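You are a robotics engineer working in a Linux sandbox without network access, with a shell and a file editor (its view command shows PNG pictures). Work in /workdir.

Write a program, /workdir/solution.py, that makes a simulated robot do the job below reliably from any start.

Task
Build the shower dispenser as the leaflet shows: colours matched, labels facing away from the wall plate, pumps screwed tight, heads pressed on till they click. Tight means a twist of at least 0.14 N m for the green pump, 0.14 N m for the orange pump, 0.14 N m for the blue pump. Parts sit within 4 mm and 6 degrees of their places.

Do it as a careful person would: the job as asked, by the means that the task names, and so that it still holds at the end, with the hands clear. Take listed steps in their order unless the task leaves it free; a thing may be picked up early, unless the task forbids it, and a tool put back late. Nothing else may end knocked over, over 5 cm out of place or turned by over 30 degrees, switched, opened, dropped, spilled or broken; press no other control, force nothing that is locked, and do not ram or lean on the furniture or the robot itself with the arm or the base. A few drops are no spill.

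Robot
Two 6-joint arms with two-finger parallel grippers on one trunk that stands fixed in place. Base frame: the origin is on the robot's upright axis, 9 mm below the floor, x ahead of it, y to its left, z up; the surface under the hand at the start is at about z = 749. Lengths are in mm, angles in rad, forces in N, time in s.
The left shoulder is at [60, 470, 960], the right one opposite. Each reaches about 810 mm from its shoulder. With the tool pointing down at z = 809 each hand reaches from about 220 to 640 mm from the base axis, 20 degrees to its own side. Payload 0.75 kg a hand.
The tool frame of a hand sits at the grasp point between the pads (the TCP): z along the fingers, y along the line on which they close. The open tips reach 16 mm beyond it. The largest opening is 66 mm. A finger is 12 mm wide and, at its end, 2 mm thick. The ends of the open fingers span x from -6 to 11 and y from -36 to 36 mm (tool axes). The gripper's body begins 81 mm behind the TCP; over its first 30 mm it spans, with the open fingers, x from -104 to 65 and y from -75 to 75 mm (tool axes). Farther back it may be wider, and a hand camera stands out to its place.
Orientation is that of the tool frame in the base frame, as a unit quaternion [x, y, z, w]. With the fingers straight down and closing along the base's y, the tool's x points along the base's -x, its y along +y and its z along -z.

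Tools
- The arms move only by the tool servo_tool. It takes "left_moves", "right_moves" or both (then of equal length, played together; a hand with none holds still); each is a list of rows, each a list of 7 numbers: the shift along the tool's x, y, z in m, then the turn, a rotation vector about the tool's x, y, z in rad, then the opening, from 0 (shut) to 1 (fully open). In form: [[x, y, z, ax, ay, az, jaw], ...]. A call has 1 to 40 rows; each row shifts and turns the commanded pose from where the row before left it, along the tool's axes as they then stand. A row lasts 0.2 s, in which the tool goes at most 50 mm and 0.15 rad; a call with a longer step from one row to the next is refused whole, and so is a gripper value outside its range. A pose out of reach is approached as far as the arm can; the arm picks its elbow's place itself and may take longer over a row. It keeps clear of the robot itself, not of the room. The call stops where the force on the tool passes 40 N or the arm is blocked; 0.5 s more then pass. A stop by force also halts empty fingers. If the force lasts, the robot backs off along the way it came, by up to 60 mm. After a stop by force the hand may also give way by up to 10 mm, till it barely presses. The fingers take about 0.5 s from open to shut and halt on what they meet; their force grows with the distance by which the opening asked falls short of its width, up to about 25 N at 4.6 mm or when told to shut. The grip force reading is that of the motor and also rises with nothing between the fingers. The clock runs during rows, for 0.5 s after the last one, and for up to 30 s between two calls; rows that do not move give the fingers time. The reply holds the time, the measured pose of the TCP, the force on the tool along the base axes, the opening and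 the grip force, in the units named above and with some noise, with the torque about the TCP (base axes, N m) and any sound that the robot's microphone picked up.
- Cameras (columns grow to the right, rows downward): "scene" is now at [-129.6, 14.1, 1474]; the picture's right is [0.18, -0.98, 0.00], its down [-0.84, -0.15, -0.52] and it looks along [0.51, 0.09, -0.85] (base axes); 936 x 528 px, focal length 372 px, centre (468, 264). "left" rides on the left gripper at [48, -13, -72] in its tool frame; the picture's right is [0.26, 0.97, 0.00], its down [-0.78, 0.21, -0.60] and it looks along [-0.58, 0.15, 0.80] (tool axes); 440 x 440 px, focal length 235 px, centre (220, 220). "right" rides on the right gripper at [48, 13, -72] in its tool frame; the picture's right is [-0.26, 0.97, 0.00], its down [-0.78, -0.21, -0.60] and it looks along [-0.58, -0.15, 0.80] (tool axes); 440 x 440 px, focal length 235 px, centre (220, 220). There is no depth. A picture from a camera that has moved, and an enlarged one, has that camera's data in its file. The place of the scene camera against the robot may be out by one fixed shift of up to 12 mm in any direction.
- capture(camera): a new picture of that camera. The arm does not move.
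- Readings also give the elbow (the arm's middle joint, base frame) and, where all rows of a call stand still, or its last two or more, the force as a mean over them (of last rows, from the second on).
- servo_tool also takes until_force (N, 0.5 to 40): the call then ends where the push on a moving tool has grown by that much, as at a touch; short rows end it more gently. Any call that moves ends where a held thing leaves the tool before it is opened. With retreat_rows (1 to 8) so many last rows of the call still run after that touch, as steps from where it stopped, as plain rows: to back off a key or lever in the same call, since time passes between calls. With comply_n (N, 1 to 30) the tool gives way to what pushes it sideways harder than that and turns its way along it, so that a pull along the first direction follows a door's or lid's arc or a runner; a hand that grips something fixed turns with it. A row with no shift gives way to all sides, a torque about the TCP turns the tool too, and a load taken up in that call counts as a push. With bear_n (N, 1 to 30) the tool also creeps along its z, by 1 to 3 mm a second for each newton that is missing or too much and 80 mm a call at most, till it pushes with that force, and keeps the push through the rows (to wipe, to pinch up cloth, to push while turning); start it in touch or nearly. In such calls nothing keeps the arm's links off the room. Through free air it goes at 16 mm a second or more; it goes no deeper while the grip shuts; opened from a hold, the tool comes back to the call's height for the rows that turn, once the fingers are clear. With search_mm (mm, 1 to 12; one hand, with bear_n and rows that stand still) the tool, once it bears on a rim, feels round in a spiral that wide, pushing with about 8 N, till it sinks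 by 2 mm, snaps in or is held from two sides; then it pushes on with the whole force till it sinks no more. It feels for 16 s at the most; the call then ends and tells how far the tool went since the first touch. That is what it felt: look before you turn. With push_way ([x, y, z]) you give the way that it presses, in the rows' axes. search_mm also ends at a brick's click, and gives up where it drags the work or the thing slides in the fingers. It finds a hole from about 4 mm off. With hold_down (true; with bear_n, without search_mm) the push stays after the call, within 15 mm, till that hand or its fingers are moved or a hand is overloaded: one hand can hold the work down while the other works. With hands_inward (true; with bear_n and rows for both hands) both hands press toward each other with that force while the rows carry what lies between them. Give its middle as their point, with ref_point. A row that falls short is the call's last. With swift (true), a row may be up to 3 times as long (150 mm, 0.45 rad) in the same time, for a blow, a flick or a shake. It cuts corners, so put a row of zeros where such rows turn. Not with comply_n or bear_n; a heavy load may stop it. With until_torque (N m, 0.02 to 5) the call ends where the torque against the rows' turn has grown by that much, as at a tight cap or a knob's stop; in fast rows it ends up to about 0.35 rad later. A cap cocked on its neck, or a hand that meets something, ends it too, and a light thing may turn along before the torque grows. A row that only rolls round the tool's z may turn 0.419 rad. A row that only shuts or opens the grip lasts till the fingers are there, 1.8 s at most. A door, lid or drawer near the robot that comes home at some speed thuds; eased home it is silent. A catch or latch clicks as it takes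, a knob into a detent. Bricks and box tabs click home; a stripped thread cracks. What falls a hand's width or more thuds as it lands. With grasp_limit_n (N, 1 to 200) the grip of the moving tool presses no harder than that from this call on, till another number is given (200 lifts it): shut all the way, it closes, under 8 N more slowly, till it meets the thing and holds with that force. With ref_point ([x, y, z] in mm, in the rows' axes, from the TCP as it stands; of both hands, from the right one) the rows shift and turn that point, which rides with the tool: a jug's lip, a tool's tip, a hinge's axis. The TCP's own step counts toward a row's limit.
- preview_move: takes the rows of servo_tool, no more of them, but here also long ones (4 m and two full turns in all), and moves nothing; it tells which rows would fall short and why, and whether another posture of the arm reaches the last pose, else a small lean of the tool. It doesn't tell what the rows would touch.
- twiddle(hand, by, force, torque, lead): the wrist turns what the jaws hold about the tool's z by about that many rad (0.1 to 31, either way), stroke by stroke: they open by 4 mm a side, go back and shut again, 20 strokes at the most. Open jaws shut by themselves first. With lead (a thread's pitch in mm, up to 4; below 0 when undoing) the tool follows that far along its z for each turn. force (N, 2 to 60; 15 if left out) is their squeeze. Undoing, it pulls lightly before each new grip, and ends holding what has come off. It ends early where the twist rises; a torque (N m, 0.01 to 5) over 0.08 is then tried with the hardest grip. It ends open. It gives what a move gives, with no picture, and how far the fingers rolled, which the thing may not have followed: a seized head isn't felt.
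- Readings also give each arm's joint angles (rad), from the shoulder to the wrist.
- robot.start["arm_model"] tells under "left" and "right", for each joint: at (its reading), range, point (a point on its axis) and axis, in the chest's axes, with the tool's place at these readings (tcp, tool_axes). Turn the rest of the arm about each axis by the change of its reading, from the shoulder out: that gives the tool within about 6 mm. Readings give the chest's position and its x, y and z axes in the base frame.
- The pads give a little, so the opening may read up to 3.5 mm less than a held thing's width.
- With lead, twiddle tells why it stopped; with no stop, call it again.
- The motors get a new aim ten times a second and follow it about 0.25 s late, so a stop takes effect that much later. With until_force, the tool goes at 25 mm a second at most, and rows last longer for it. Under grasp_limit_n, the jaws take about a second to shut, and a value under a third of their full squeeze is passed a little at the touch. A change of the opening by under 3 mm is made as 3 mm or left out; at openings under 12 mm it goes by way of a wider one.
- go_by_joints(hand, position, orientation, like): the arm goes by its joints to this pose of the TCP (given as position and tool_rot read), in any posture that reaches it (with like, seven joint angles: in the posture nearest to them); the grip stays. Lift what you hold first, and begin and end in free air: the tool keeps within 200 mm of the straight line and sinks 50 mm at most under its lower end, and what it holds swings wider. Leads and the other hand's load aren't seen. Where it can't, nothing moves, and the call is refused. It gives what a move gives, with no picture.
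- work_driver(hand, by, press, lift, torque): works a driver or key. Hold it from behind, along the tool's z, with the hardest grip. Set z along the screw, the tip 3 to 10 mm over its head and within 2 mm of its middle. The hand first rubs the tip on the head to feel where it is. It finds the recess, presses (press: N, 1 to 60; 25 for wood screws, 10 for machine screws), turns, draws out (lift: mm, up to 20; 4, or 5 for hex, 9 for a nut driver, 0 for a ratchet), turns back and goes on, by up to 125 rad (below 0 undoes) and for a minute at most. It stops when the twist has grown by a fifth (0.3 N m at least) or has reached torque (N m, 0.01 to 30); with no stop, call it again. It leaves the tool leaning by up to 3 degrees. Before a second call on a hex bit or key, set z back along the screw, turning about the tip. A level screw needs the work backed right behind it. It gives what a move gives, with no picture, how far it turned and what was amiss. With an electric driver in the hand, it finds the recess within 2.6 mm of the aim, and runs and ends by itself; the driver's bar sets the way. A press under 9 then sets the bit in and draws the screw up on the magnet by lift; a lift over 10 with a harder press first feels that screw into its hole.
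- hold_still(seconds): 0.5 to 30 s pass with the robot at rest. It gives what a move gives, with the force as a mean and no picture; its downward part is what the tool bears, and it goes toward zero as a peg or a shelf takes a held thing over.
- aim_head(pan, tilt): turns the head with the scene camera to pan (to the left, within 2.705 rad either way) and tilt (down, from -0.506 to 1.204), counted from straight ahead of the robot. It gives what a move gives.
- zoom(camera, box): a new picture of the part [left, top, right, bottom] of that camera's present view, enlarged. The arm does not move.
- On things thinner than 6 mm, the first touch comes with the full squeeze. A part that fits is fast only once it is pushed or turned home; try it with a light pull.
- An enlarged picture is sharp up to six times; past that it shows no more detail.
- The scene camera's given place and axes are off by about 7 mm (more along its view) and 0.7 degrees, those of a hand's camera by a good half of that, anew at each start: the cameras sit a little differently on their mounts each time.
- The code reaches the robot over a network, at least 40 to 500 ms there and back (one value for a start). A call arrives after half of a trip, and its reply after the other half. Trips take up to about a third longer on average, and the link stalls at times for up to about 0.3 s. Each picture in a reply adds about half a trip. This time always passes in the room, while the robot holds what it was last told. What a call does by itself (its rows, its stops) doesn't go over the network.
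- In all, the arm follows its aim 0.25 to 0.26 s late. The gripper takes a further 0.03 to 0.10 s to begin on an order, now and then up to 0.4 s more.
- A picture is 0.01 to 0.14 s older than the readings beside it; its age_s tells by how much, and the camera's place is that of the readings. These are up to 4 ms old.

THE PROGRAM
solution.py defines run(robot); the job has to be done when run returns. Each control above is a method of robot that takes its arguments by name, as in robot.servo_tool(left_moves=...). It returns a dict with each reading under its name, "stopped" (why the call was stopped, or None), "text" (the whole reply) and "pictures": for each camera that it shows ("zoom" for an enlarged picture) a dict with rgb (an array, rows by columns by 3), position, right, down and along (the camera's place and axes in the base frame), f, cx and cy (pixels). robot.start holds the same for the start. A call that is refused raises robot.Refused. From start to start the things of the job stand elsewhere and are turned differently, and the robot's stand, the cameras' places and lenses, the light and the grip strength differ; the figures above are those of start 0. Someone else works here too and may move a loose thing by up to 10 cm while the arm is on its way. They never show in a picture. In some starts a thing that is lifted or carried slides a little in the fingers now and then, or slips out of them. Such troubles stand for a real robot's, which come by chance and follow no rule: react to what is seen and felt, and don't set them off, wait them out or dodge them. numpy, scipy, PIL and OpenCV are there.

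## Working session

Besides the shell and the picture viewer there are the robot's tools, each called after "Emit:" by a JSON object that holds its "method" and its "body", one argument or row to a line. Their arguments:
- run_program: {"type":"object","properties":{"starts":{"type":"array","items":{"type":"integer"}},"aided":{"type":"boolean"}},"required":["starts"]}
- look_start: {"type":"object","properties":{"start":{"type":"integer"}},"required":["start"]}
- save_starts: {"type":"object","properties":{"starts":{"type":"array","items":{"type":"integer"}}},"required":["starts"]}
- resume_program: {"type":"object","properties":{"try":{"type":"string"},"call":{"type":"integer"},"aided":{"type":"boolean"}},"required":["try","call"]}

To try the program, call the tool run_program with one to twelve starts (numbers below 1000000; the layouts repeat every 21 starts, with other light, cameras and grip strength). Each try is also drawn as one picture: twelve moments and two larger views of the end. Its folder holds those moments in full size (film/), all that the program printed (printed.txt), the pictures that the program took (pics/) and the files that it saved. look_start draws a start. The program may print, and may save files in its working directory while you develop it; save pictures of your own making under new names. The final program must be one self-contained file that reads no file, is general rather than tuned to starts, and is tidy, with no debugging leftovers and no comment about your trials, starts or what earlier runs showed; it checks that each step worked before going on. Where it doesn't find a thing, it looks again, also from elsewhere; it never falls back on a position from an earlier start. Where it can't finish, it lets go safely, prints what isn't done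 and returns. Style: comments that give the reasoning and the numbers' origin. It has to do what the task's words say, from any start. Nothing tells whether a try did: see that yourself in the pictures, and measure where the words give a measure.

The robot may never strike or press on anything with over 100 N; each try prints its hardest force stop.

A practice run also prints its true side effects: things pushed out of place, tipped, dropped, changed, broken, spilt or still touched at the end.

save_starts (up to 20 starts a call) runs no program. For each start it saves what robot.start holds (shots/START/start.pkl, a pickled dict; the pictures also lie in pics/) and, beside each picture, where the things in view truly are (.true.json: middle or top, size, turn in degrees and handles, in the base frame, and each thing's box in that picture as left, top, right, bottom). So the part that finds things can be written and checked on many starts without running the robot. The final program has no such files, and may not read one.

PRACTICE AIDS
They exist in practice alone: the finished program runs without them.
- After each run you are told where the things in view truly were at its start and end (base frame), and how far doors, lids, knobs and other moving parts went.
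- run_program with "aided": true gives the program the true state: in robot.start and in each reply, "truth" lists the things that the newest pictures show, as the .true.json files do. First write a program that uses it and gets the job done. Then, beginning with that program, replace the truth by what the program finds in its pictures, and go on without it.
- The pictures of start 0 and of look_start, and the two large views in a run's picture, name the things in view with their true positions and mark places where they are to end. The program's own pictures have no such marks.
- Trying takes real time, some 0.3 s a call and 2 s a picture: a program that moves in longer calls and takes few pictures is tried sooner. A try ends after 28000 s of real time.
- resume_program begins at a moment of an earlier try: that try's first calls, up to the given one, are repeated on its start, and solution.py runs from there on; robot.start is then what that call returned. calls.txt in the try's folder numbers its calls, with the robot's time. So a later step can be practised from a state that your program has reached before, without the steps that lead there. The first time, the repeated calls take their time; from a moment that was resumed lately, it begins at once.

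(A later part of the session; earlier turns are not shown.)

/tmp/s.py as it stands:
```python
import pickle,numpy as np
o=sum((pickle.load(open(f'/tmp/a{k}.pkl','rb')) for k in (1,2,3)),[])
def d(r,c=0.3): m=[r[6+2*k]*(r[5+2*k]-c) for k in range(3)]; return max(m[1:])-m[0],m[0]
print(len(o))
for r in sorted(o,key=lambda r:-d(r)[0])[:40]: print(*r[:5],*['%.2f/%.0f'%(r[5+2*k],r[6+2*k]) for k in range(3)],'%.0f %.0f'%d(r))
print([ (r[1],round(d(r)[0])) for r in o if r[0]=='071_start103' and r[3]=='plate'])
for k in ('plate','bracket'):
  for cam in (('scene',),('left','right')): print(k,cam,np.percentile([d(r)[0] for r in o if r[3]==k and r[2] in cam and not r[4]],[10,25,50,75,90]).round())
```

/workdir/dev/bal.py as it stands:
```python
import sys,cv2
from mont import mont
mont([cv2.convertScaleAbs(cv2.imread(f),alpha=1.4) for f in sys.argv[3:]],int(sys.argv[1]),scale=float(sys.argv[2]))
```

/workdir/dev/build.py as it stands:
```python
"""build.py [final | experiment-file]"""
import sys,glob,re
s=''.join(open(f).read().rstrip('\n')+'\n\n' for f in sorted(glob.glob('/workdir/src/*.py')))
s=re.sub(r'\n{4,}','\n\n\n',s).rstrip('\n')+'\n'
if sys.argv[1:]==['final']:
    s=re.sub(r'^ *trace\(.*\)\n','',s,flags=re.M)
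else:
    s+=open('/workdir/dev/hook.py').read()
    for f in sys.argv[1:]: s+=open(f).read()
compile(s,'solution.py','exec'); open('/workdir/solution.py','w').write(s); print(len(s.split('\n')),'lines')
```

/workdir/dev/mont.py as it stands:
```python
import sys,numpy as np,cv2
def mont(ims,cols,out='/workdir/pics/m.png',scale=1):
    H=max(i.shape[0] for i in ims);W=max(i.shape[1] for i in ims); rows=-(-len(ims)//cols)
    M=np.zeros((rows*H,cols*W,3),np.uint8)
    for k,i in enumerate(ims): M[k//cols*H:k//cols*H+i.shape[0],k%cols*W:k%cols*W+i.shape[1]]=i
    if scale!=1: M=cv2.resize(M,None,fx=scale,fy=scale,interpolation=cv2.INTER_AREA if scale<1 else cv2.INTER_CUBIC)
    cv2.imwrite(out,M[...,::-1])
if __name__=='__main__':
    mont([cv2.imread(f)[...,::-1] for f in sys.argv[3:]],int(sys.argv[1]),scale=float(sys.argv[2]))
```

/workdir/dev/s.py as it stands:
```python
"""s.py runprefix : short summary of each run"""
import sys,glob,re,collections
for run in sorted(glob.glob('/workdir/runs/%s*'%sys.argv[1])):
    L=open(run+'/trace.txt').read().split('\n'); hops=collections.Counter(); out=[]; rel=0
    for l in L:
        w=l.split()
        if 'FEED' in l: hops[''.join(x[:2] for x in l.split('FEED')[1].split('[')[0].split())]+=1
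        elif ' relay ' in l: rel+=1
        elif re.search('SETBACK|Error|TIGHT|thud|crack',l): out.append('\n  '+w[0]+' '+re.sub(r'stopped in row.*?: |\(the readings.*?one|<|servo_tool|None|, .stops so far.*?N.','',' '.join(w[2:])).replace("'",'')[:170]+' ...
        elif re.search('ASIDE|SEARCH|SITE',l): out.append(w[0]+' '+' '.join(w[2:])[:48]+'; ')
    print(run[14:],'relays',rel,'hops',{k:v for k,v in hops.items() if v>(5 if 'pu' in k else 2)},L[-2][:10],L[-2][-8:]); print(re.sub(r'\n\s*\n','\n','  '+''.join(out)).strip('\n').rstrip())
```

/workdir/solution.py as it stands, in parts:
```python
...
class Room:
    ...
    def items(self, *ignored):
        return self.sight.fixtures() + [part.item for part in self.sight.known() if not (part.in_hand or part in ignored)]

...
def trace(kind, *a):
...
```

Emit:
{"method": "run_program", "body": {
  "starts": [212,222,223,224,225,226,227,228,229,230]
}}

```text
start 212: the program ran to its end; ended at 1540 s after 849 calls; force stops 0; side effects: none; picture: runs/100_start212/film.png
truly, at the start (base frame, mm): dispenser bracket middle [512.0, -599.0, 785.0], turned -146.0 degrees; shampoo bottle middle [590.0, -289.0, 822.0], turned -55.0 degrees; green collar middle [571.0, -65.0, 754.0], turned 115.0 degrees; conditioner bottle middle [740.0, -313.0, 822.0], turned -10.0 degrees; orange collar middle [389.0, -354.0, 754.0], turned 119.0 degrees; body wash bottle middle [650.0, -465.0, 822.0], turned -15.0 degrees; blue collar middle [491.0, -476.0, 754.0], turned -68.0 degrees; neck plate middle [335.0, -587.0, 758.0], turned -153.0 degrees; green pump middle [270.0, -576.0, 769.0], turned 34.0 degrees; green pump head middle [539.0, -347.0, 759.0], turned 110.0 degrees; orange pump middle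 [184.0, -666.0, 762.0], turned -29.0 degrees; orange pump head middle [378.0, -763.0, 759.0], turned -57.0 degrees; blue pump middle [275.0, -849.0, 762.0], turned 52.0 degrees; blue pump head middle [110.0, -746.0, 759.0], turned -33.0 degrees
truly, at the end (base frame, mm): dispenser bracket middle [432.0, -263.0, 785.0], turned 50.0 degrees; shampoo bottle middle [385.0, -322.0, 826.0], turned 50.0 degrees; green collar middle [385.0, -322.0, 877.0], turned -23.0 degrees; conditioner bottle middle [434.0, -264.0, 826.0], turned 50.0 degrees; orange collar middle [434.0, -264.0, 877.0], turned 62.0 degrees; body wash bottle middle [481.0, -207.0, 826.0], turned 49.0 degrees; blue collar middle [481.0, -207.0, 877.0], turned -6.0 degrees; neck plate middle [434.0, -264.0, 865.0], turned 50.0 degrees; green pump middle [385.0, -322.0, 847.0], turned -50.0 degrees; green pump head middle [394.0, -329.0, 922.0], turned 50.0 degrees; orange pump middle [434.0, -264.0, 847.0], turned 132.0 degrees; orange pump head middle [443.0, -272.0, 922.0], turned 49.0 degrees; blue pump middle [481.0, -207.0, 847.0], turned -57.0 degrees; blue pump head middle [490.0, -215.0, 922.0], turned 50.0 degrees; dispenser leaflet middle [656.0, -742.0, 882.0], turned -132.0 degrees
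The dispenser is built.

start 222: the program ran to its end; ended at 1409 s after 867 calls; force stops 0; side effects: none; picture: runs/100_start222/film.png
truly, at the start (base frame, mm): dispenser bracket middle [394.0, -108.0, 769.0], turned 67.0 degrees; shampoo bottle middle [391.0, 265.0, 807.0], turned -160.0 degrees; green collar middle [272.0, -9.0, 739.0], turned -71.0 degrees; conditioner bottle middle [517.0, 200.0, 807.0], turned 155.0 degrees; orange collar middle [601.0, 355.0, 739.0], turned -54.0 degrees; body wash bottle middle [431.0, 358.0, 807.0], turned 133.0 degrees; blue collar middle [632.0, 267.0, 739.0], turned 5.0 degrees; neck plate middle [555.0, -110.0, 742.0], turned 82.0 degrees; green pump middle [516.0, -198.0, 753.0], turned 169.0 degrees; green pump head middle [574.0, -412.0, 743.0], turned 117.0 degrees; orange pump middle [316.0, -469.0, 746.0], turned 144.0 degrees; orange pump head middle [284.0, -128.0, 743.0], turned -87.0 degrees; blue pump middle [271.0, -178.0, 746.0], turned -179.0 degrees; blue pump head middle [264.0, -217.0, 742.0], turned 139.0 degrees; dispenser leaflet middle [779.0, -79.0, 867.0], turned -112.0 degrees
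truly, at the end (base frame, mm): dispenser bracket middle [381.0, -177.0, 769.0], turned 73.0 degrees; shampoo bottle middle [360.0, -249.0, 811.0], turned 73.0 degrees; green collar middle [359.0, -249.0, 862.0], turned 138.0 degrees; conditioner bottle middle [383.0, -177.0, 811.0], turned 72.0 degrees; orange collar middle [383.0, -176.0, 862.0], turned -45.0 degrees; body wash bottle middle [405.0, -106.0, 811.0], turned 72.0 degrees; blue collar middle [406.0, -106.0, 862.0], turned -65.0 degrees; neck plate middle [383.0, -177.0, 849.0], turned -108.0 degrees; green pump middle [360.0, -249.0, 831.0], turned 100.0 degrees; green pump head middle [371.0, -252.0, 907.0], turned 74.0 degrees; orange pump middle [383.0, -177.0, 831.0], turned 148.0 degrees; orange pump head middle [394.0, -180.0, 907.0], turned 73.0 degrees; blue pump middle [405.0, -106.0, 831.0], turned 166.0 degrees; blue pump head middle [416.0, -109.0, 907.0], turned 74.0 degrees
Trying to put the neck plate on: the plate has left the fingers
The dispenser is built.

start 223: the program ran to its end; ended at 1583 s after 837 calls; force stops 0; side effects: none; picture: runs/100_start223/film.png
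truly, at the start (base frame, mm): dispenser bracket middle [552.0, -339.0, 778.0], turned -96.0 degrees; shampoo bottle middle [597.0, -40.0, 816.0], turned 37.0 degrees; green collar middle [481.0, -92.0, 748.0], turned -70.0 degrees; conditioner bottle middle [371.0, 232.0, 816.0], turned 115.0 degrees; orange collar middle [614.0, 55.0, 748.0], turned -22.0 degrees; body wash bottle middle [699.0, 185.0, 816.0], turned -17.0 degrees; blue collar middle [522.0, 362.0, 748.0], turned 71.0 degrees; neck plate middle [388.0, -39.0, 751.0], turned -95.0 degrees; green pump middle [303.0, -410.0, 755.0], turned -66.0 degrees; green pump head middle [265.0, -400.0, 752.0], turned -152.0 degrees; orange pump middle [383.0, -256.0, 755.0], turned -68.0 degrees; orange pump head middle [651.0, -455.0, 752.0], turned -126.0 degrees; blue pump middle [280.0, -309.0, 755.0], turned 19.0 degrees; blue pump head middle [278.0, -246.0, 752.0], turned 157.0 degrees
truly, at the end (base frame, mm): dispenser bracket middle [357.0, -125.0, 778.0], turned -76.0 degrees; shampoo bottle middle [337.0, -52.0, 820.0], turned -76.0 degrees; green collar middle [338.0, -52.0, 871.0], turned -78.0 degrees; conditioner bottle middle [356.0, -125.0, 820.0], turned -76.0 degrees; orange collar middle [356.0, -125.0, 871.0], turned -62.0 degrees; body wash bottle middle [373.0, -198.0, 820.0], turned -78.0 degrees; blue collar middle [373.0, -198.0, 871.0], turned -69.0 degrees; neck plate middle [356.0, -125.0, 858.0], turned 104.0 degrees; green pump middle [337.0, -52.0, 840.0], turned -159.0 degrees; green pump head middle [326.0, -54.0, 916.0], turned -79.0 degrees; orange pump middle [356.0, -125.0, 840.0], turned -66.0 degrees; orange pump head middle [344.0, -128.0, 916.0], turned -76.0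 degrees; blue pump middle [373.0, -198.0, 840.0], turned 76.0 degrees; blue pump head middle [362.0, -201.0, 916.0], turned -75.0 degrees
Trying to put the neck plate on: the bracket is not where it was
The dispenser is built.

start 224: the program ran to its end; ended at 1729 s after 998 calls; force stops 1, the hardest at 40 N; side effects: none; picture: runs/100_start224/film.png
truly, at the start (base frame, mm): dispenser bracket middle [532.0, -34.0, 783.0], turned -80.0 degrees; shampoo bottle middle [696.0, 200.0, 820.0], turned -23.0 degrees; green collar middle [518.0, 195.0, 752.0], turned -74.0 degrees; conditioner bottle middle [583.0, 360.0, 820.0], turned -12.0 degrees; orange collar middle [405.0, 126.0, 752.0], turned -21.0 degrees; body wash bottle middle [616.0, 21.0, 820.0], turned -135.0 degrees; blue collar middle [290.0, 259.0, 752.0], turned -61.0 degrees; neck plate middle [379.0, -42.0, 756.0], turned -78.0 degrees; green pump middle [656.0, -83.0, 760.0], turned -83.0 degrees; green pump head middle [572.0, -220.0, 757.0], turned -153.0 degrees; orange pump middle [366.0, -97.0, 781.0], turned -144.0 degrees; orange pump head middle [463.0, -292.0, 757.0], turned 14.0 degrees; blue pump middle [463.0, -90.0, 771.0], turned 15.0 degrees; blue pump head middle [419.0, -195.0, 757.0], turned 49.0 degrees
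truly, at the end (base frame, mm): dispenser bracket middle [380.0, 341.0, 783.0], turned 99.0 degrees; shampoo bottle middle [394.0, 267.0, 824.0], turned 98.0 degrees; green collar middle [393.0, 267.0, 875.0], turned 23.0 degrees; conditioner bottle middle [382.0, 341.0, 824.0], turned 99.0 degrees; orange collar middle [382.0, 341.0, 875.0], turned -160.0 degrees; body wash bottle middle [370.0, 415.0, 824.0], turned 98.0 degrees; blue collar middle [370.0, 415.0, 875.0], turned 51.0 degrees; neck plate middle [382.0, 340.0, 863.0], turned 99.0 degrees; green pump middle [394.0, 267.0, 845.0], turned 74.0 degrees; green pump head middle [405.0, 269.0, 921.0], turned 99.0 degrees; orange pump middle [382.0, 341.0, 845.0], turned 55.0 degrees; orange pump head middle [393.0, 342.0, 921.0], turned 98.0 degrees; blue pump middle [370.0, 415.0, 845.0], turned 14.0 degrees; blue pump head middle [381.0, 417.0, 920.0], turned 100.0 degrees
Trying to put the blue bottle in: the blue bottle has slipped
Trying to screw the green pump tight: the dispenser has turned along
Trying to press the orange head on: the orange head has not clicked
The dispenser is built.

start 225: the program ran to its end; ended at 1499 s after 865 calls; force stops 0; side effects: none; picture: runs/100_start225/film.png
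truly, at the start (base frame, mm): dispenser bracket middle [434.0, 12.0, 767.0], turned 85.0 degrees; shampoo bottle middle [328.0, 141.0, 805.0], turned -12.0 degrees; green collar middle [537.0, 124.0, 737.0], turned 76.0 degrees; conditioner bottle middle [468.0, 239.0, 805.0], turned -49.0 degrees; orange collar middle [548.0, -6.0, 737.0], turned 45.0 degrees; body wash bottle middle [364.0, 323.0, 805.0], turned 135.0 degrees; blue collar middle [552.0, 233.0, 737.0], turned -140.0 degrees; neck plate middle [294.0, -30.0, 740.0], turned 66.0 degrees; green pump middle [333.0, -545.0, 744.0], turned 171.0 degrees; green pump head middle [412.0, -282.0, 741.0], turned 14.0 degrees; orange pump middle [409.0, -506.0, 744.0], turned -128.0 degrees; orange pump head middle [599.0, -509.0, 741.0], turned 100.0 degrees; blue pump middle [411.0, -317.0, 744.0], turned -148.0 degrees; blue pump head middle [647.0, -390.0, 741.0], turned 13.0 degrees; dispenser leaflet middle [741.0, -96.0, 865.0], turned -101.0 degrees
truly, at the end (base frame, mm): dispenser bracket middle [295.0, 100.0, 767.0], turned -91.0 degrees; shampoo bottle middle [294.0, 176.0, 809.0], turned -92.0 degrees; green collar middle [295.0, 176.0, 860.0], turned -46.0 degrees; conditioner bottle middle [293.0, 100.0, 809.0], turned -92.0 degrees; orange collar middle [293.0, 100.0, 860.0], turned 58.0 degrees; body wash bottle middle [292.0, 25.0, 809.0], turned -92.0 degrees; blue collar middle [292.0, 25.0, 860.0], turned -168.0 degrees; neck plate middle [293.0, 100.0, 847.0], turned 89.0 degrees; green pump middle [294.0, 176.0, 829.0], turned -162.0 degrees; green pump head middle [283.0, 176.0, 905.0], turned -91.0 degrees; orange pump middle [293.0, 100.0, 829.0], turned -92.0 degrees;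 orange pump head middle [282.0, 100.0, 905.0], turned -91.0 degrees; blue pump middle [292.0, 25.0, 829.0], turned -45.0 degrees; blue pump head middle [280.0, 25.0, 905.0], turned -90.0 degrees
Trying to press the green head on: the green head has slipped
The dispenser is built.

start 226: the program ran to its end; ended at 1814 s after 905 calls; force stops 0; side effects: none; picture: runs/100_start226/film.png
truly, at the start (base frame, mm): dispenser bracket middle [576.0, -26.0, 769.0], turned -91.0 degrees; shampoo bottle middle [625.0, 304.0, 806.0], turned 147.0 degrees; green collar middle [312.0, 368.0, 738.0], turned -86.0 degrees; conditioner bottle middle [432.0, 460.0, 806.0], turned 134.0 degrees; orange collar middle [555.0, 367.0, 738.0], turned 93.0 degrees; body wash bottle middle [315.0, 505.0, 806.0], turned 156.0 degrees; blue collar middle [312.0, 286.0, 738.0], turned -70.0 degrees; neck plate middle [457.0, 182.0, 742.0], turned -28.0 degrees; green pump middle [675.0, -310.0, 746.0], turned 44.0 degrees; green pump head middle [599.0, -396.0, 743.0], turned -103.0 degrees; orange pump middle [360.0, -89.0, 746.0], turned 129.0 degrees; orange pump head middle [491.0, -91.0, 743.0], turned 0.0 degrees; blue pump middle [681.0, -378.0, 745.0], turned -53.0 degrees; blue pump head middle [412.0, -72.0, 743.0], turned 179.0 degrees
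truly, at the end (base frame, mm): dispenser bracket middle [441.0, -320.0, 769.0], turned 105.0 degrees; shampoo bottle middle [462.0, -392.0, 810.0], turned 105.0 degrees; green collar middle [463.0, -392.0, 861.0], turned 111.0 degrees; conditioner bottle middle [443.0, -319.0, 810.0], turned 104.0 degrees; orange collar middle [443.0, -320.0, 861.0], turned 96.0 degrees; body wash bottle middle [424.0, -247.0, 810.0], turned 104.0 degrees; blue collar middle [423.0, -247.0, 861.0], turned -10.0 degrees; neck plate middle [443.0, -320.0, 849.0], turned -75.0 degrees; green pump middle [462.0, -392.0, 831.0], turned -86.0 degrees; green pump head middle [473.0, -389.0, 906.0], turned 105.0 degrees; orange pump middle [443.0, -319.0, 831.0], turned 71.0 degrees; orange pump head middle [454.0, -316.0, 906.0], turned 105.0 degrees; blue pump middle [424.0, -247.0, 831.0], turned 70.0 degrees; blue pump head middle [435.0, -244.0, 906.0], turned 105.0 degrees
The dispenser is built.

start 227: the program ran to its end; ended at 1597 s after 835 calls; force stops 0; side effects: none; picture: runs/100_start227/film.png
truly, at the start (base frame, mm): dispenser bracket middle [463.0, -193.0, 779.0], turned -103.0 degrees; shampoo bottle middle [491.0, 227.0, 817.0], turned 175.0 degrees; green collar middle [359.0, 186.0, 749.0], turned 150.0 degrees; conditioner bottle middle [597.0, 242.0, 817.0], turned 162.0 degrees; orange collar middle [369.0, 99.0, 749.0], turned -19.0 degrees; body wash bottle middle [665.0, 70.0, 817.0], turned 159.0 degrees; blue collar middle [484.0, 115.0, 749.0], turned 87.0 degrees; neck plate middle [377.0, -107.0, 752.0], turned 92.0 degrees; green pump middle [238.0, -395.0, 756.0], turned 174.0 degrees; green pump head middle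 [509.0, -305.0, 753.0], turned 86.0 degrees; orange pump middle [559.0, -121.0, 756.0], turned 59.0 degrees; orange pump head middle [249.0, -567.0, 753.0], turned 44.0 degrees; blue pump middle [245.0, -253.0, 756.0], turned 172.0 degrees; blue pump head middle [561.0, -336.0, 753.0], turned -3.0 degrees
truly, at the end (base frame, mm): dispenser bracket middle [374.0, -135.0, 779.0], turned -76.0 degrees; shampoo bottle middle [353.0, -62.0, 821.0], turned -76.0 degrees; green collar middle [352.0, -62.0, 872.0], turned -23.0 degrees; conditioner bottle middle [371.0, -135.0, 821.0], turned -76.0 degrees; orange collar middle [371.0, -134.0, 872.0], turned -95.0 degrees; body wash bottle middle [390.0, -207.0, 821.0], turned -76.0 degrees; blue collar middle [390.0, -207.0, 872.0], turned 128.0 degrees; neck plate middle [371.0, -134.0, 859.0], turned -76.0 degrees; green pump middle [353.0, -62.0, 841.0], turned 114.0 degrees; green pump head middle [341.0, -65.0, 917.0], turned -76.0 degrees; orange pump middle [371.0, -135.0, 841.0], turned -58.0 degrees; orange pump head middle [360.0, -138.0, 917.0], turned -75.0 degrees; blue pump middle [390.0, -207.0, 841.0], turned -137.0 degrees; blue pump head middle [379.0, -210.0, 917.0], turned -76.0 degrees
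Trying to put the orange collar on: the orange collar has turned too far in the fingers
The dispenser is built.

start 228: the program ran to its end; ended at 1431 s after 908 calls; force stops 0; side effects: none; picture: runs/100_start228/film.png
truly, at the start (base frame, mm): dispenser bracket middle [423.0, -58.0, 781.0], turned -107.0 degrees; shampoo bottle middle [329.0, 83.0, 819.0], turned -73.0 degrees; green collar middle [595.0, -18.0, 751.0], turned -96.0 degrees; conditioner bottle middle [628.0, 296.0, 819.0], turned 107.0 degrees; orange collar middle [591.0, 62.0, 751.0], turned 20.0 degrees; body wash bottle middle [433.0, 145.0, 819.0], turned 163.0 degrees; blue collar middle [526.0, 143.0, 751.0], turned -122.0 degrees; neck plate middle [307.0, -107.0, 754.0], turned -96.0 degrees; green pump middle [458.0, -574.0, 758.0], turned 141.0 degrees; green pump head middle [354.0, -275.0, 755.0], turned 78.0 degrees; orange pump middle [475.0, -119.0, 758.0], turned -131.0 degrees; orange pump head middle [287.0, -273.0, 755.0], turned 95.0 degrees; blue pump middle [499.0, -200.0, 758.0], turned 17.0 degrees; blue pump head middle [481.0, -387.0, 755.0], turned -112.0 degrees
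truly, at the end (base frame, mm): dispenser bracket middle [438.0, 260.0, 781.0], turned 15.0 degrees; shampoo bottle middle [367.0, 238.0, 823.0], turned 15.0 degrees; green collar middle [367.0, 237.0, 874.0], turned -16.0 degrees; conditioner bottle middle [439.0, 258.0, 823.0], turned 15.0 degrees; orange collar middle [440.0, 258.0, 874.0], turned -37.0 degrees; body wash bottle middle [512.0, 278.0, 823.0], turned 14.0 degrees; blue collar middle [512.0, 278.0, 874.0], turned -83.0 degrees; neck plate middle [439.0, 258.0, 861.0], turned 16.0 degrees; green pump middle [367.0, 238.0, 843.0], turned -145.0 degrees; green pump head middle [370.0, 227.0, 919.0], turned 17.0 degrees; orange pump middle [439.0, 258.0, 843.0], turned 105.0 degrees; orange pump head middle [443.0, 247.0, 919.0], turned 16.0 degrees; blue pump middle [512.0, 278.0, 843.0], turned 88.0 degrees; blue pump head middle [515.0, 267.0, 919.0], turned 15.0 degrees
The dispenser is built.

start 229: the program ran to its end; ended at 1492 s after 927 calls; force stops 0; side effects: none; picture: runs/100_start229/film.png
truly, at the start (base frame, mm): dispenser bracket middle [432.0, -99.0, 782.0], turned 69.0 degrees; shampoo bottle middle [647.0, -60.0, 820.0], turned -80.0 degrees; green collar middle [617.0, 122.0, 752.0], turned 127.0 degrees; conditioner bottle middle [525.0, 181.0, 820.0], turned 13.0 degrees; orange collar middle [516.0, 101.0, 752.0], turned 140.0 degrees; body wash bottle middle [610.0, -183.0, 820.0], turned 162.0 degrees; blue collar middle [461.0, 446.0, 752.0], turned -161.0 degrees; neck plate middle [336.0, 113.0, 755.0], turned 75.0 degrees; green pump middle [278.0, -92.0, 759.0], turned 74.0 degrees; green pump head middle [607.0, -290.0, 756.0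], turned -41.0 degrees; orange pump middle [280.0, -200.0, 759.0], turned -121.0 degrees; orange pump head middle [261.0, -370.0, 756.0], turned 17.0 degrees; blue pump middle [379.0, -308.0, 759.0], turned -127.0 degrees; blue pump head middle [507.0, -344.0, 756.0], turned -44.0 degrees
truly, at the end (base frame, mm): dispenser bracket middle [354.0, 124.0, 782.0], turned 74.0 degrees; shampoo bottle middle [335.0, 52.0, 824.0], turned 73.0 degrees; green collar middle [335.0, 52.0, 875.0], turned 66.0 degrees; conditioner bottle middle [356.0, 124.0, 824.0], turned 73.0 degrees; orange collar middle [356.0, 124.0, 875.0], turned 141.0 degrees; body wash bottle middle [377.0, 196.0, 824.0], turned 73.0 degrees; blue collar middle [377.0, 197.0, 875.0], turned 40.0 degrees; neck plate middle [356.0, 125.0, 862.0], turned 74.0 degrees; green pump middle [335.0, 52.0, 844.0], turned 78.0 degrees; green pump head middle [346.0, 49.0, 920.0], turned 76.0 degrees; orange pump middle [356.0, 124.0, 844.0], turned 60.0 degrees; orange pump head middle [367.0, 121.0, 920.0], turned 74.0 degrees; blue pump middle [377.0, 196.0, 844.0], turned 43.0 degrees; blue pump head middle [388.0, 193.0, 920.0], turned 74.0 degrees
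Trying to put the blue pump in: the blue pump has moved
Trying to put the blue pump in: the blue pump has moved
Trying to screw the green pump tight: the dispenser has turned along
The dispenser is built.

start 230: the program ran to its end; ended at 1687 s after 894 calls; force stops 0; side effects: none; picture: runs/100_start230/film.png
truly, at the start (base frame, mm): dispenser bracket middle [605.0, -80.0, 781.0], turned 67.0 degrees; shampoo bottle middle [664.0, 295.0, 818.0], turned 15.0 degrees; green collar middle [398.0, -36.0, 750.0], turned 153.0 degrees; conditioner bottle middle [495.0, 134.0, 818.0], turned 8.0 degrees; orange collar middle [581.0, 284.0, 750.0], turned 36.0 degrees; body wash bottle middle [620.0, 125.0, 818.0], turned 75.0 degrees; blue collar middle [273.0, 389.0, 750.0], turned 68.0 degrees; neck plate middle [357.0, 149.0, 754.0], turned -115.0 degrees; green pump middle [465.0, -286.0, 757.0], turned -106.0 degrees; green pump head middle [443.0, -206.0, 755.0], turned -89.0 degrees; orange pump middle [473.0, -495.0, 758.0], turned 0.0 degrees; orange pump head middle [396.0, -387.0, 755.0], turned -75.0 degrees; blue pump middle [430.0, -148.0, 758.0], turned 2.0 degrees; blue pump head middle [551.0, -366.0, 755.0], turned 30.0 degrees
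truly, at the end (base frame, mm): dispenser bracket middle [316.0, 142.0, 781.0], turned 89.0 degrees; shampoo bottle middle [316.0, 67.0, 822.0], turned 88.0 degrees; green collar middle [316.0, 67.0, 873.0], turned 166.0 degrees; conditioner bottle middle [318.0, 142.0, 822.0], turned 89.0 degrees; orange collar middle [318.0, 142.0, 873.0], turned 33.0 degrees; body wash bottle middle [319.0, 217.0, 822.0], turned 88.0 degrees; blue collar middle [318.0, 217.0, 873.0], turned -21.0 degrees; neck plate middle [318.0, 142.0, 861.0], turned -91.0 degrees; green pump middle [316.0, 67.0, 843.0], turned -23.0 degrees; green pump head middle [328.0, 67.0, 918.0], turned 90.0 degrees; orange pump middle [318.0, 142.0, 843.0], turned -76.0 degrees; orange pump head middle [330.0, 142.0, 918.0], turned 90.0 degrees; blue pump middle [319.0, 217.0, 843.0], turned -6.0 degrees; blue pump head middle [331.0, 217.0, 918.0], turned 88.0 degrees
Trying to put the blue bottle in: the blue bottle has left the fingers
Trying to put the blue pump in: the blue pump has left the fingers
The dispenser is built.
```

```bash
cd /workdir; python3 dev/s.py 100 | grep -v SEARCH | cut -c1-170; grep -l "turned along" runs/0[89]*/printed.txt | tr '\n' ' '; for r in 224 229; do grep -v " mv " runs/100_start$r/trace.txt | grep -B3 -A0 "SETBACK the dispenser has turned" | cut -c1-170; done
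```

```text
100_start212 relays 3 hops {'grco': 3} 849  1539  , '237']
100_start222 relays 4 hops {} 867  1409  , '368']
  39 SITE 10.326638372197616 [ 380. -180.] 75.0; 210 ASIDE green pump; 
  242 SETBACK the plate has left the fingers [fit_plate, fit, bring, pick, __exit__, venture, move]
100_start223 relays 5 hops {} 837  1583  , '269']
  40 SITE 9.626640299251058 [ 360. -120.] -75.0000000; 40 ASIDE plate; 62 ASIDE orange pump; 
  276 SETBACK the bracket is not where it was [fit_plate, fit, look_ahead]
100_start224 relays 10 hops {'blbo': 3} 998  1729  , '277']
  100 SITE 13.10696371656238 [380. 340.] 105.0; 100 ASIDE blue pump; 120 ASIDE orange collar; 
  279 SETBACK the blue bottle has slipped [fit_bottle, fit, feed, look_ahead, check_grip]
  588 SETBACK the dispenser has turned along [screw_pump]
  896 SETBACK the orange head has not clicked [fit_head]
100_start225 relays 6 hops {} 865  1498  , '266']
  95 SITE 4.575173164639664 [300. 100.] -90.000000000; 95 ASIDE plate; 
  676 SETBACK the green head has slipped [fit_head, fit, look_ahead, check_grip]
100_start226 relays 8 hops {} 905  1813  , '322']
  39 SITE 13.753378592063514 [ 440. -320.] 105.0; 39 ASIDE orange head;
100_start227 relays 4 hops {'pl': 3, 'orco': 3} 835  1597  , '269']
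  39 SITE 6.30754306052637 [ 380. -140.] -75.00000000; 39 ASIDE plate; 
  346 SETBACK the orange collar has turned too far in the fingers [fit_collar, fit, feed, dip]
100_start228 relays 7 hops {'orbo': 4, 'orco': 3} 908  1431  , '327']
  41 SITE 8.963639058629605 [440. 260.] 14.9999999999; 41 ASIDE plate; 
  72 TIGHT route 0.60
100_start229 relays 8 hops {} 927  1492  , '220']
  47 SITE 7.44674382947067 [360. 120.] 75.0; 47 ASIDE plate; 
  474 SETBACK the blue pump has moved [fit_pump, fit, bring, pick, grip]
  487 SETBACK the blue pump has moved [fit_pump, fit, bring, pick, grip]
  540 SETBACK the dispenser has turned along [screw_pump]
100_start230 relays 3 hops {'grco': 6} 894  1687  , '333']
  43 SITE 8.491985579046393 [320. 140.] 90.0; 43 ASIDE plate; 
  198 SETBACK the blue bottle has left the fingers [fit_bottle, fit, __exit__, venture, move]
  517 SETBACK the blue pump has left the fingers [fit_pump, fit, bring, pick, __exit__, venture, move]
runs/097_start220/printed.txt 574   958   look l br:0.61 pl:0.71 opu:0.80 gco:0.70 oco:0.78 gpu:0.83
582   979   LEAVE 0
584   981   look l gpu:0.61 pl:0.42 pl:0.43 gpu:0.68 gpu:0.69
588  1013 SETBACK the dispenser has turned along ['screw_pump']
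526   783   look l br:0.71 pl:0.72 opu:0.75 gco:0.76 oco:0.80 gpu:0.81
534   800   LEAVE 0
536   801   look l gpu:0.49 pl:0.34!16 pl:0.33 gpu:0.75 gpu:0.75
540   832 SETBACK the dispenser has turned along ['screw_pump']
```

```bash
cd /workdir; grep -v " mv " runs/100_start224/trace.txt | grep -B7 -A3 "SETBACK the blue bottle has slipped" | cut -c1-190; grep -v " mv " runs/100_start224/trace.txt | grep -B16 -A20 "SETBACK the orange head has not" | grep -v "look s"| cut -c1-150
```

```text
269   515   look l bbo:0.31 bbo:0.30 bpu:0.78 oco:0.82 bco:0.63 br:0.70 br:0.70 in hand [-0.9 -0.   1.1 -0.2 -0.   0. ]
270   515   look s gbo:0.83 obo:0.64 br:0.49 bbo:1.05
272   519   look l bbo:0.30 bbo:0.29 bpu:0.75 oco:0.79 bco:0.62 br:0.73 br:0.73 in hand [-1.2  0.1  1.2 -0.1  0.2  0.1]
273   519   look s gbo:0.84 obo:0.64 br:0.49 bbo:1.05
276   523   look l bbo:0.30 bbo:0.33 in hand [-1.4  0.2  1.3 -0.1  0.2  0.2]
276   523   FEED blue bottle [-0.6  0.2 -6.3] 0.3 depth 6.2 -35.7 elbow 2.22
278   525   look l gbo:0.66 bbo:0.20 bbo:0.23 bpu:0.78 oco:0.77 bco:0.81 br:0.73 br:0.73 LOST ['bbo'] in hand [-1.4  0.2  1.3 -0.1  0.2  0.2]
279   528 SETBACK the blue bottle has slipped ['fit_bottle', 'fit', 'feed', 'look_ahead', 'check_grip']
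279   528 STAGE setback cpu 73 mem ['366', '275']
280   529  bring blue bottle relay [470.  110.  748.9] 150
282   534   look l bbo:0.48 bbo:0.49 in hand [-1.1  0.1  1.3 -0.1  0.1  0.1]
878  1559   look l br:0.55 pl:0.76 gpu:0.68 opu:0.59 bpu:0.81 gco:0.09 gco:0.09 oco:0.44 bco:0.59 ghe:0.85 ohe:0.61 ohe:0.59 LOST ['gco']
878  1559   RESULT orange head [ 0.4  1.6  1.  -1.3  0.5  2.3]
880  1565   look l br:0.35 br:0.35 pl:0.71 gpu:0.69 opu:0.78 bpu:0.72 gco:0.52 oco:0.83 bco:0.81 ghe:0.80 ohe:0.74!12 ohe:0.75
881  1565   look l br:0.34 br:0.25 pl:0.22 pl:0.40 opu:0.66 bpu:0.05 bpu:0.56 gco:0.39!18 gco:0.40 bco:0.78 ohe:0.45!13
881  1565   SPOUT orange head 1.3 [ 1.5 -1.3 34.9]
886  1573   PRESS 4 [ 0.2 -0.1 -0. ] [-3.1, 2.3, 10.8]
887  1574   PRESS 7 [ 0.   0.1 -0.2] [-4.3, 2.5, 9.4]
888  1575   PRESS 10 [-0.1  0.1 -0.4] [-3.9, 1.5, 12.1]
889  1576   PRESS 13 [-0.1  0.1 -0.4] [2.1, -1.0, 17.8]
890  1577   PRESS 16 [-0.6  0.1 -0.6] [-5.0, 1.6, 18.7]
891  1578   PRESS 19 [-0.6  0.1 -0.6] [1.1, -0.4, 24.6]
892  1579   PRESS 22 [-0.2 -0.1 -0.8] [3.3, -0.7, 31.7]
893  1580   PRESS 25 [-0.5  0.1 -0.9] [-2.7, 1.9, 31.0]
894  1581   PRESS 28 [-0.7  0.2 -0.9] [-0.3, -0.1, 34.0]
895  1582    < servo_tool stopped in row 2 (left hand): the force on the tool passed its limit at 40 N (the readings are from after the stop); the com
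895  1582   PRESS 31 [-0.3  0.1  0.1] [2.3, -1.0, 5.2]
896  1584 SETBACK the orange head has not clicked ['fit_head']
896  1584 STAGE setback cpu 166 mem ['390', '276']
905  1595   look l br:0.29 br:0.24 pl:0.79 gpu:0.72 opu:0.76 bpu:0.76 gco:0.58 oco:0.81 bco:0.81 ohe:0.84
906  1595   look l pl:0.77 opu:0.72 gco:0.38 oco:0.81 bco:0.78 ohe:0.84
906  1595   SPOUT orange head -9.5 [-0.5 -0.1 35.6]
915  1609   look l br:0.28 br:0.25 pl:0.74 gpu:0.77 opu:0.76 bpu:0.83 gco:0.56 oco:0.81 bco:0.78 ohe:0.81
916  1609   look l pl:0.76 opu:0.75!13 gco:0.31 gco:0.58 oco:0.76!37 oco:0.78 bco:0.75 ohe:0.84
916  1609   SPOUT orange head -1.0 [-0.4 -0.1 35.6]
922  1617   PRESS 4 [ 0.5  0.4 -0.8] [-8.3, 4.5, 5.5]
923  1618   PRESS 7 [ 1.1  0.2 -1.1] [-3.4, 2.7, 7.9]
924  1619   PRESS 10 [ 0.9  0.8 -1.2] [-1.3, 1.1, 12.6]
925  1620   PRESS 13 [ 0.7  0.9 -1.3] [1.1, 1.1, 13.4]
926  1621   PRESS 16 [ 0.2  0.8 -1.9] [3.9, 0.0, 18.4]
927  1622    < servo_tool None ['heard: snap']
927  1622   PRESS 19 [-0.3  0.9 -5.3] [5.2, -1.1, 21.8]
931  1627   look l br:0.33 br:0.30 pl:0.76 gpu:0.77 opu:0.72 bpu:0.77 gco:0.63 oco:0.80 bco:0.80 ohe:0.84!14
932  1627   look l br:0.18 br:0.13 pl:0.78 opu:0.74 gco:0.35 oco:0.81 bco:0.73 ohe:0.80 LOST ['br']
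932  1627   SPOUT orange head -1.3 [ 0.4 -0.8 32. ]
932  1627 STAGE press the orange head on cpu 174 mem ['391', '277']
932  1627  plan blue head right w 22 at [ 414.5 -183.2  767.6] tilt 10 q [ 0.8  0.6  1.7 -0.2  0.8 -1.5] cost 0.6
```

```bash
cd /workdir; grep -c "turned along" runs/084_start169/solution.py runs/088_start190/solution.py runs/089_start200/solution.py; cat > dev/t22.py <<'E'
import glob,re,collections,sys
import numpy as np
for pat in sys.argv[1:]:
    Q=[];A=collections.defaultdict(list)
    for f in sorted(glob.glob(f'runs/{pat}*/trace.txt')):
        L=[l for l in open(f) if ' mv ' not in l]
        for i,l in enumerate(L):
            if 'LEAVE' in l and 'look' in L[i+1]:
                q=re.findall(r' pl:([\d.]+)',L[i+1]); Q.append((float(q[0]) if q else -1,f[14:17],l[:4]))
            if ' look ' in l:
                for n,q in re.findall(r' .?(br|pl|bo|pu|co|he):([\d.]+)',l): A[n+('s' if 'look s' in l else '')].append(float(q))
    q=np.array([x[0] for x in Q]); print(pat,len(q),np.percentile(q,[1,5,25,50]).round(2),sorted(Q)[:6]); print('   ',{k:round(np.mean(v),3) for k,v in sorted(A.items())})
E
python3 dev/t22.py 084 086 088 089 097 100 | sed 's/np.float64//g'; python3 dev/bal.py 4 0.8 runs/100_start224/bal/574.png runs/100_start224/bal/584.png runs/100_start229/bal/536.png runs/100_start224/bal/278.png
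```

```text
runs/088_start190/solution.py:1
runs/089_start200/solution.py:1grep: runs/084_start169/solution.py: No such file or directory
Traceback (most recent call last):
  File "/workdir/dev/t22.py", line 12, in <module>
    q=np.array([x[0] for x in Q]); print(pat,len(q),np.percentile(q,[1,5,25,50]).round(2),sorted(Q)[:6]); print('   ',{k:round(np.mean(v),3) for k,v in sorted(A.items())})
                                                    ~~~~~~~~~~~~~^^^^^^^^^^^^^^^
IndexError: index -1 is out of bounds for axis 0 with size 0
```

View /workdir/pics/m.png

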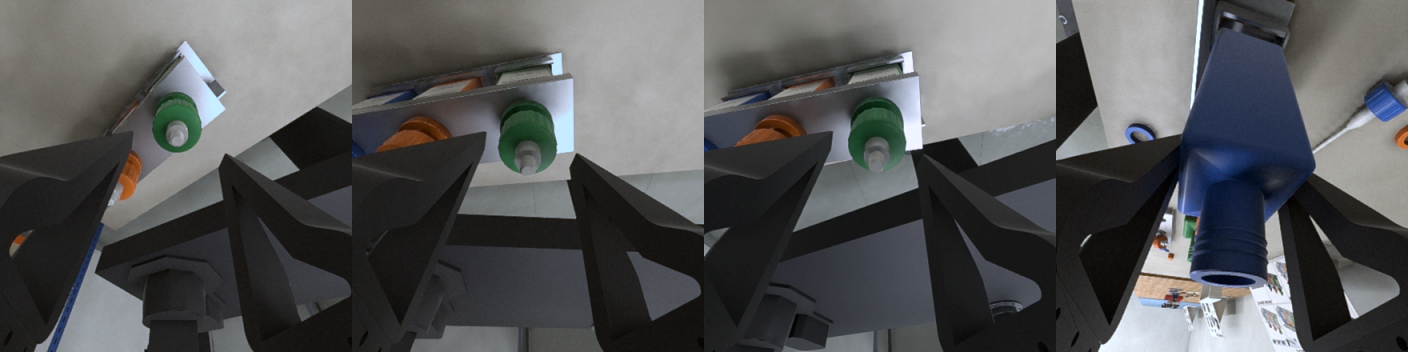

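```bash
cd /workdir; python3 dev/t22.py 086 088 089 097 100 | sed 's/np.float64//g'
```

```text
086 122 [0.53 0.61 0.72 0.77] [(0.41, '180', '655 '), (0.52, '184', '628 '), (0.56, '181', '551 '), (0.57, '182', '718 '), (0.59, '180', '597 '), (0.6, '181', '612 ')]
    {'bo': (0.681), 'bos': (0.798), 'br': (0.583), 'brs': (0.687), 'co': (0.751), 'cos': (0.8), 'he': (0.798), 'hes': (0.816), 'pl': (0.768), 'pls': (0.783), 'pu': (0.721), 'pus': (0.809)}
088 120 [0.52 0.6  0.72 0.76] [(0.44, '195', '556 '), (0.52, '191', '721 '), (0.52, '192', '582 '), (0.58, '199', '465 '), (0.59, '197', '550 '), (0.6, '194', '529 ')]
    {'bo': (0.673), 'bos': (0.795), 'br': (0.586), 'brs': (0.663), 'co': (0.743), 'cos': (0.803), 'he': (0.807), 'hes': (0.832), 'pl': (0.767), 'pls': (0.792), 'pu': (0.723), 'pus': (0.813)}
089 120 [0.46 0.53 0.7  0.74] [(0.3, '200', '596 '), (0.45, '207', '616 '), (0.48, '201', '672 '), (0.49, '208', '555 '), (0.5, '204', '656 '), (0.53, '201', '529 ')]
    {'bo': (0.69), 'bos': (0.815), 'br': (0.578), 'brs': (0.683), 'co': (0.756), 'cos': (0.803), 'he': (0.807), 'hes': (0.843), 'pl': (0.755), 'pls': (0.791), 'pu': (0.727), 'pus': (0.819)}
097 48 [0.44 0.54 0.72 0.78] [(0.41, '220', '538 '), (0.48, '220', '459 '), (0.53, '220', '607 '), (0.55, '220', '596 '), (0.59, '212', '721 '), (0.6, '212', '614 ')]
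    {'bo': (0.674), 'bos': (0.77), 'br': (0.559), 'brs': (0.629), 'co': (0.743), 'cos': (0.812), 'he': (0.782), 'hes': (0.611), 'pl': (0.726), 'pls': (0.785), 'pu': (0.708), 'pus': (0.819)}
100 122 [0.41 0.51 0.69 0.75] [(0.34, '229', '534 '), (0.41, '224', '719 '), (0.42, '224', '582 '), (0.47, '230', '680 '), (0.49, '229', '581 '), (0.51, '212', '661 ')]
    {'bo': (0.663), 'bos': (0.779), 'br': (0.562), 'brs': (0.656), 'co': (0.753), 'cos': (0.794), 'he': (0.795), 'hes': (0.844), 'pl': (0.751), 'pls': (0.799), 'pu': (0.712), 'pus': (0.811)}
```

```bash
cd /workdir && ls runs | tail -20 && du -sh runs && rm -rf runs/100_*/{bal,pics,film,log.pkl} && python3 dev/build.py final && wc solution.py && awk 'length>125{print FILENAME": "FNR": "length}' src/*.py && grep -n "trace\|debug" solution.py | head; python3 -m pyflakes solution.py 2>&1 | head
```

```text
090_start216
090_start217
090_start218
090_start219
097_start212
097_start217
097_start220
097_start221
098_start217
099_start217
100_start212
100_start222
100_start223
100_start224
100_start225
100_start226
100_start227
100_start228
100_start229
100_start230
3.2G	runs
2808 lines
  2807  18651 152881 solution.py
src/65_arm.py: 126: 126
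src/90_job.py: 238: 211
1261:                doubt += np.outer(sight, sight) * (camera_doubt[:3, :3].trace() + sigma[2] ** 2)
python3.13: No module named pyflakes
```

```bash
cd /workdir && sed -n 120,132p src/65_arm.py; echo ------; sed -n 230,245p src/90_job.py
```

```text
            raise Setback(f"the {self.name} arm was stopped: {stopped}")
        if self.held and self.opening < EMPTY:
            raise Setback(f"the {self.held.name} has left the fingers")

    def hurry(self, waypoints):
        """Moves as fast as the stop on force allows, which takes the joints' drag for a push on the tool,
        the more so with the elbow stretched or the heavy bracket in hand. That stop comes late, so a wary arm goes slowly."""
        bend = min(q[2] for q in [self.q, *waypoints])
        heavy = self.held and self.held.kind == "bracket"
        self.move(waypoints, np.interp(bend, (0.5, 1.3), (SLOW, SLOW if self.wary else FAST)) * (0.5 if heavy else 1))

    def line_to(self, tool):
        """Waypoints, 15 mm apart, on the straight line to a true pose of the tool."""
------
        for radius in (0, 1.5, 3):
            if radius:
                back = np.clip(carry(tool, point) - carry(part.pose, (0, 0, level)), -2.5, 2.5)[:2]
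                q = q + arm.nearest(shift(*back) @ arm.model.pose, point, wrist_only=True) - arm.q
                arm.stir(q, radius)
            if fitting.lever:
                self.check_grip(arm, parts=[part])
            depth = entry + place.pose[2, 3] - part.pose[2, 3] - lean(part.pose) * fitting.lever
            trace("say", "STIR" if radius else "FEED", part.name, part.pose[:3, 3] - place.pose[:3, 3] - (0, 0, entry), np.degrees(lean(part.pose)).round(1), "depth %.1f" % depth, level, "elbow %.2f" % arm.q[2])
            if depth > enough or lean(part.pose) > ASKEW:
                break
        return depth > enough

    def feed(self, arm, place, level, holder):
        """Lowers the held part until its section at this level is past the rim. The arm lands about as far
        off as the parts have play, so it may have to hop up and dip again."""
```

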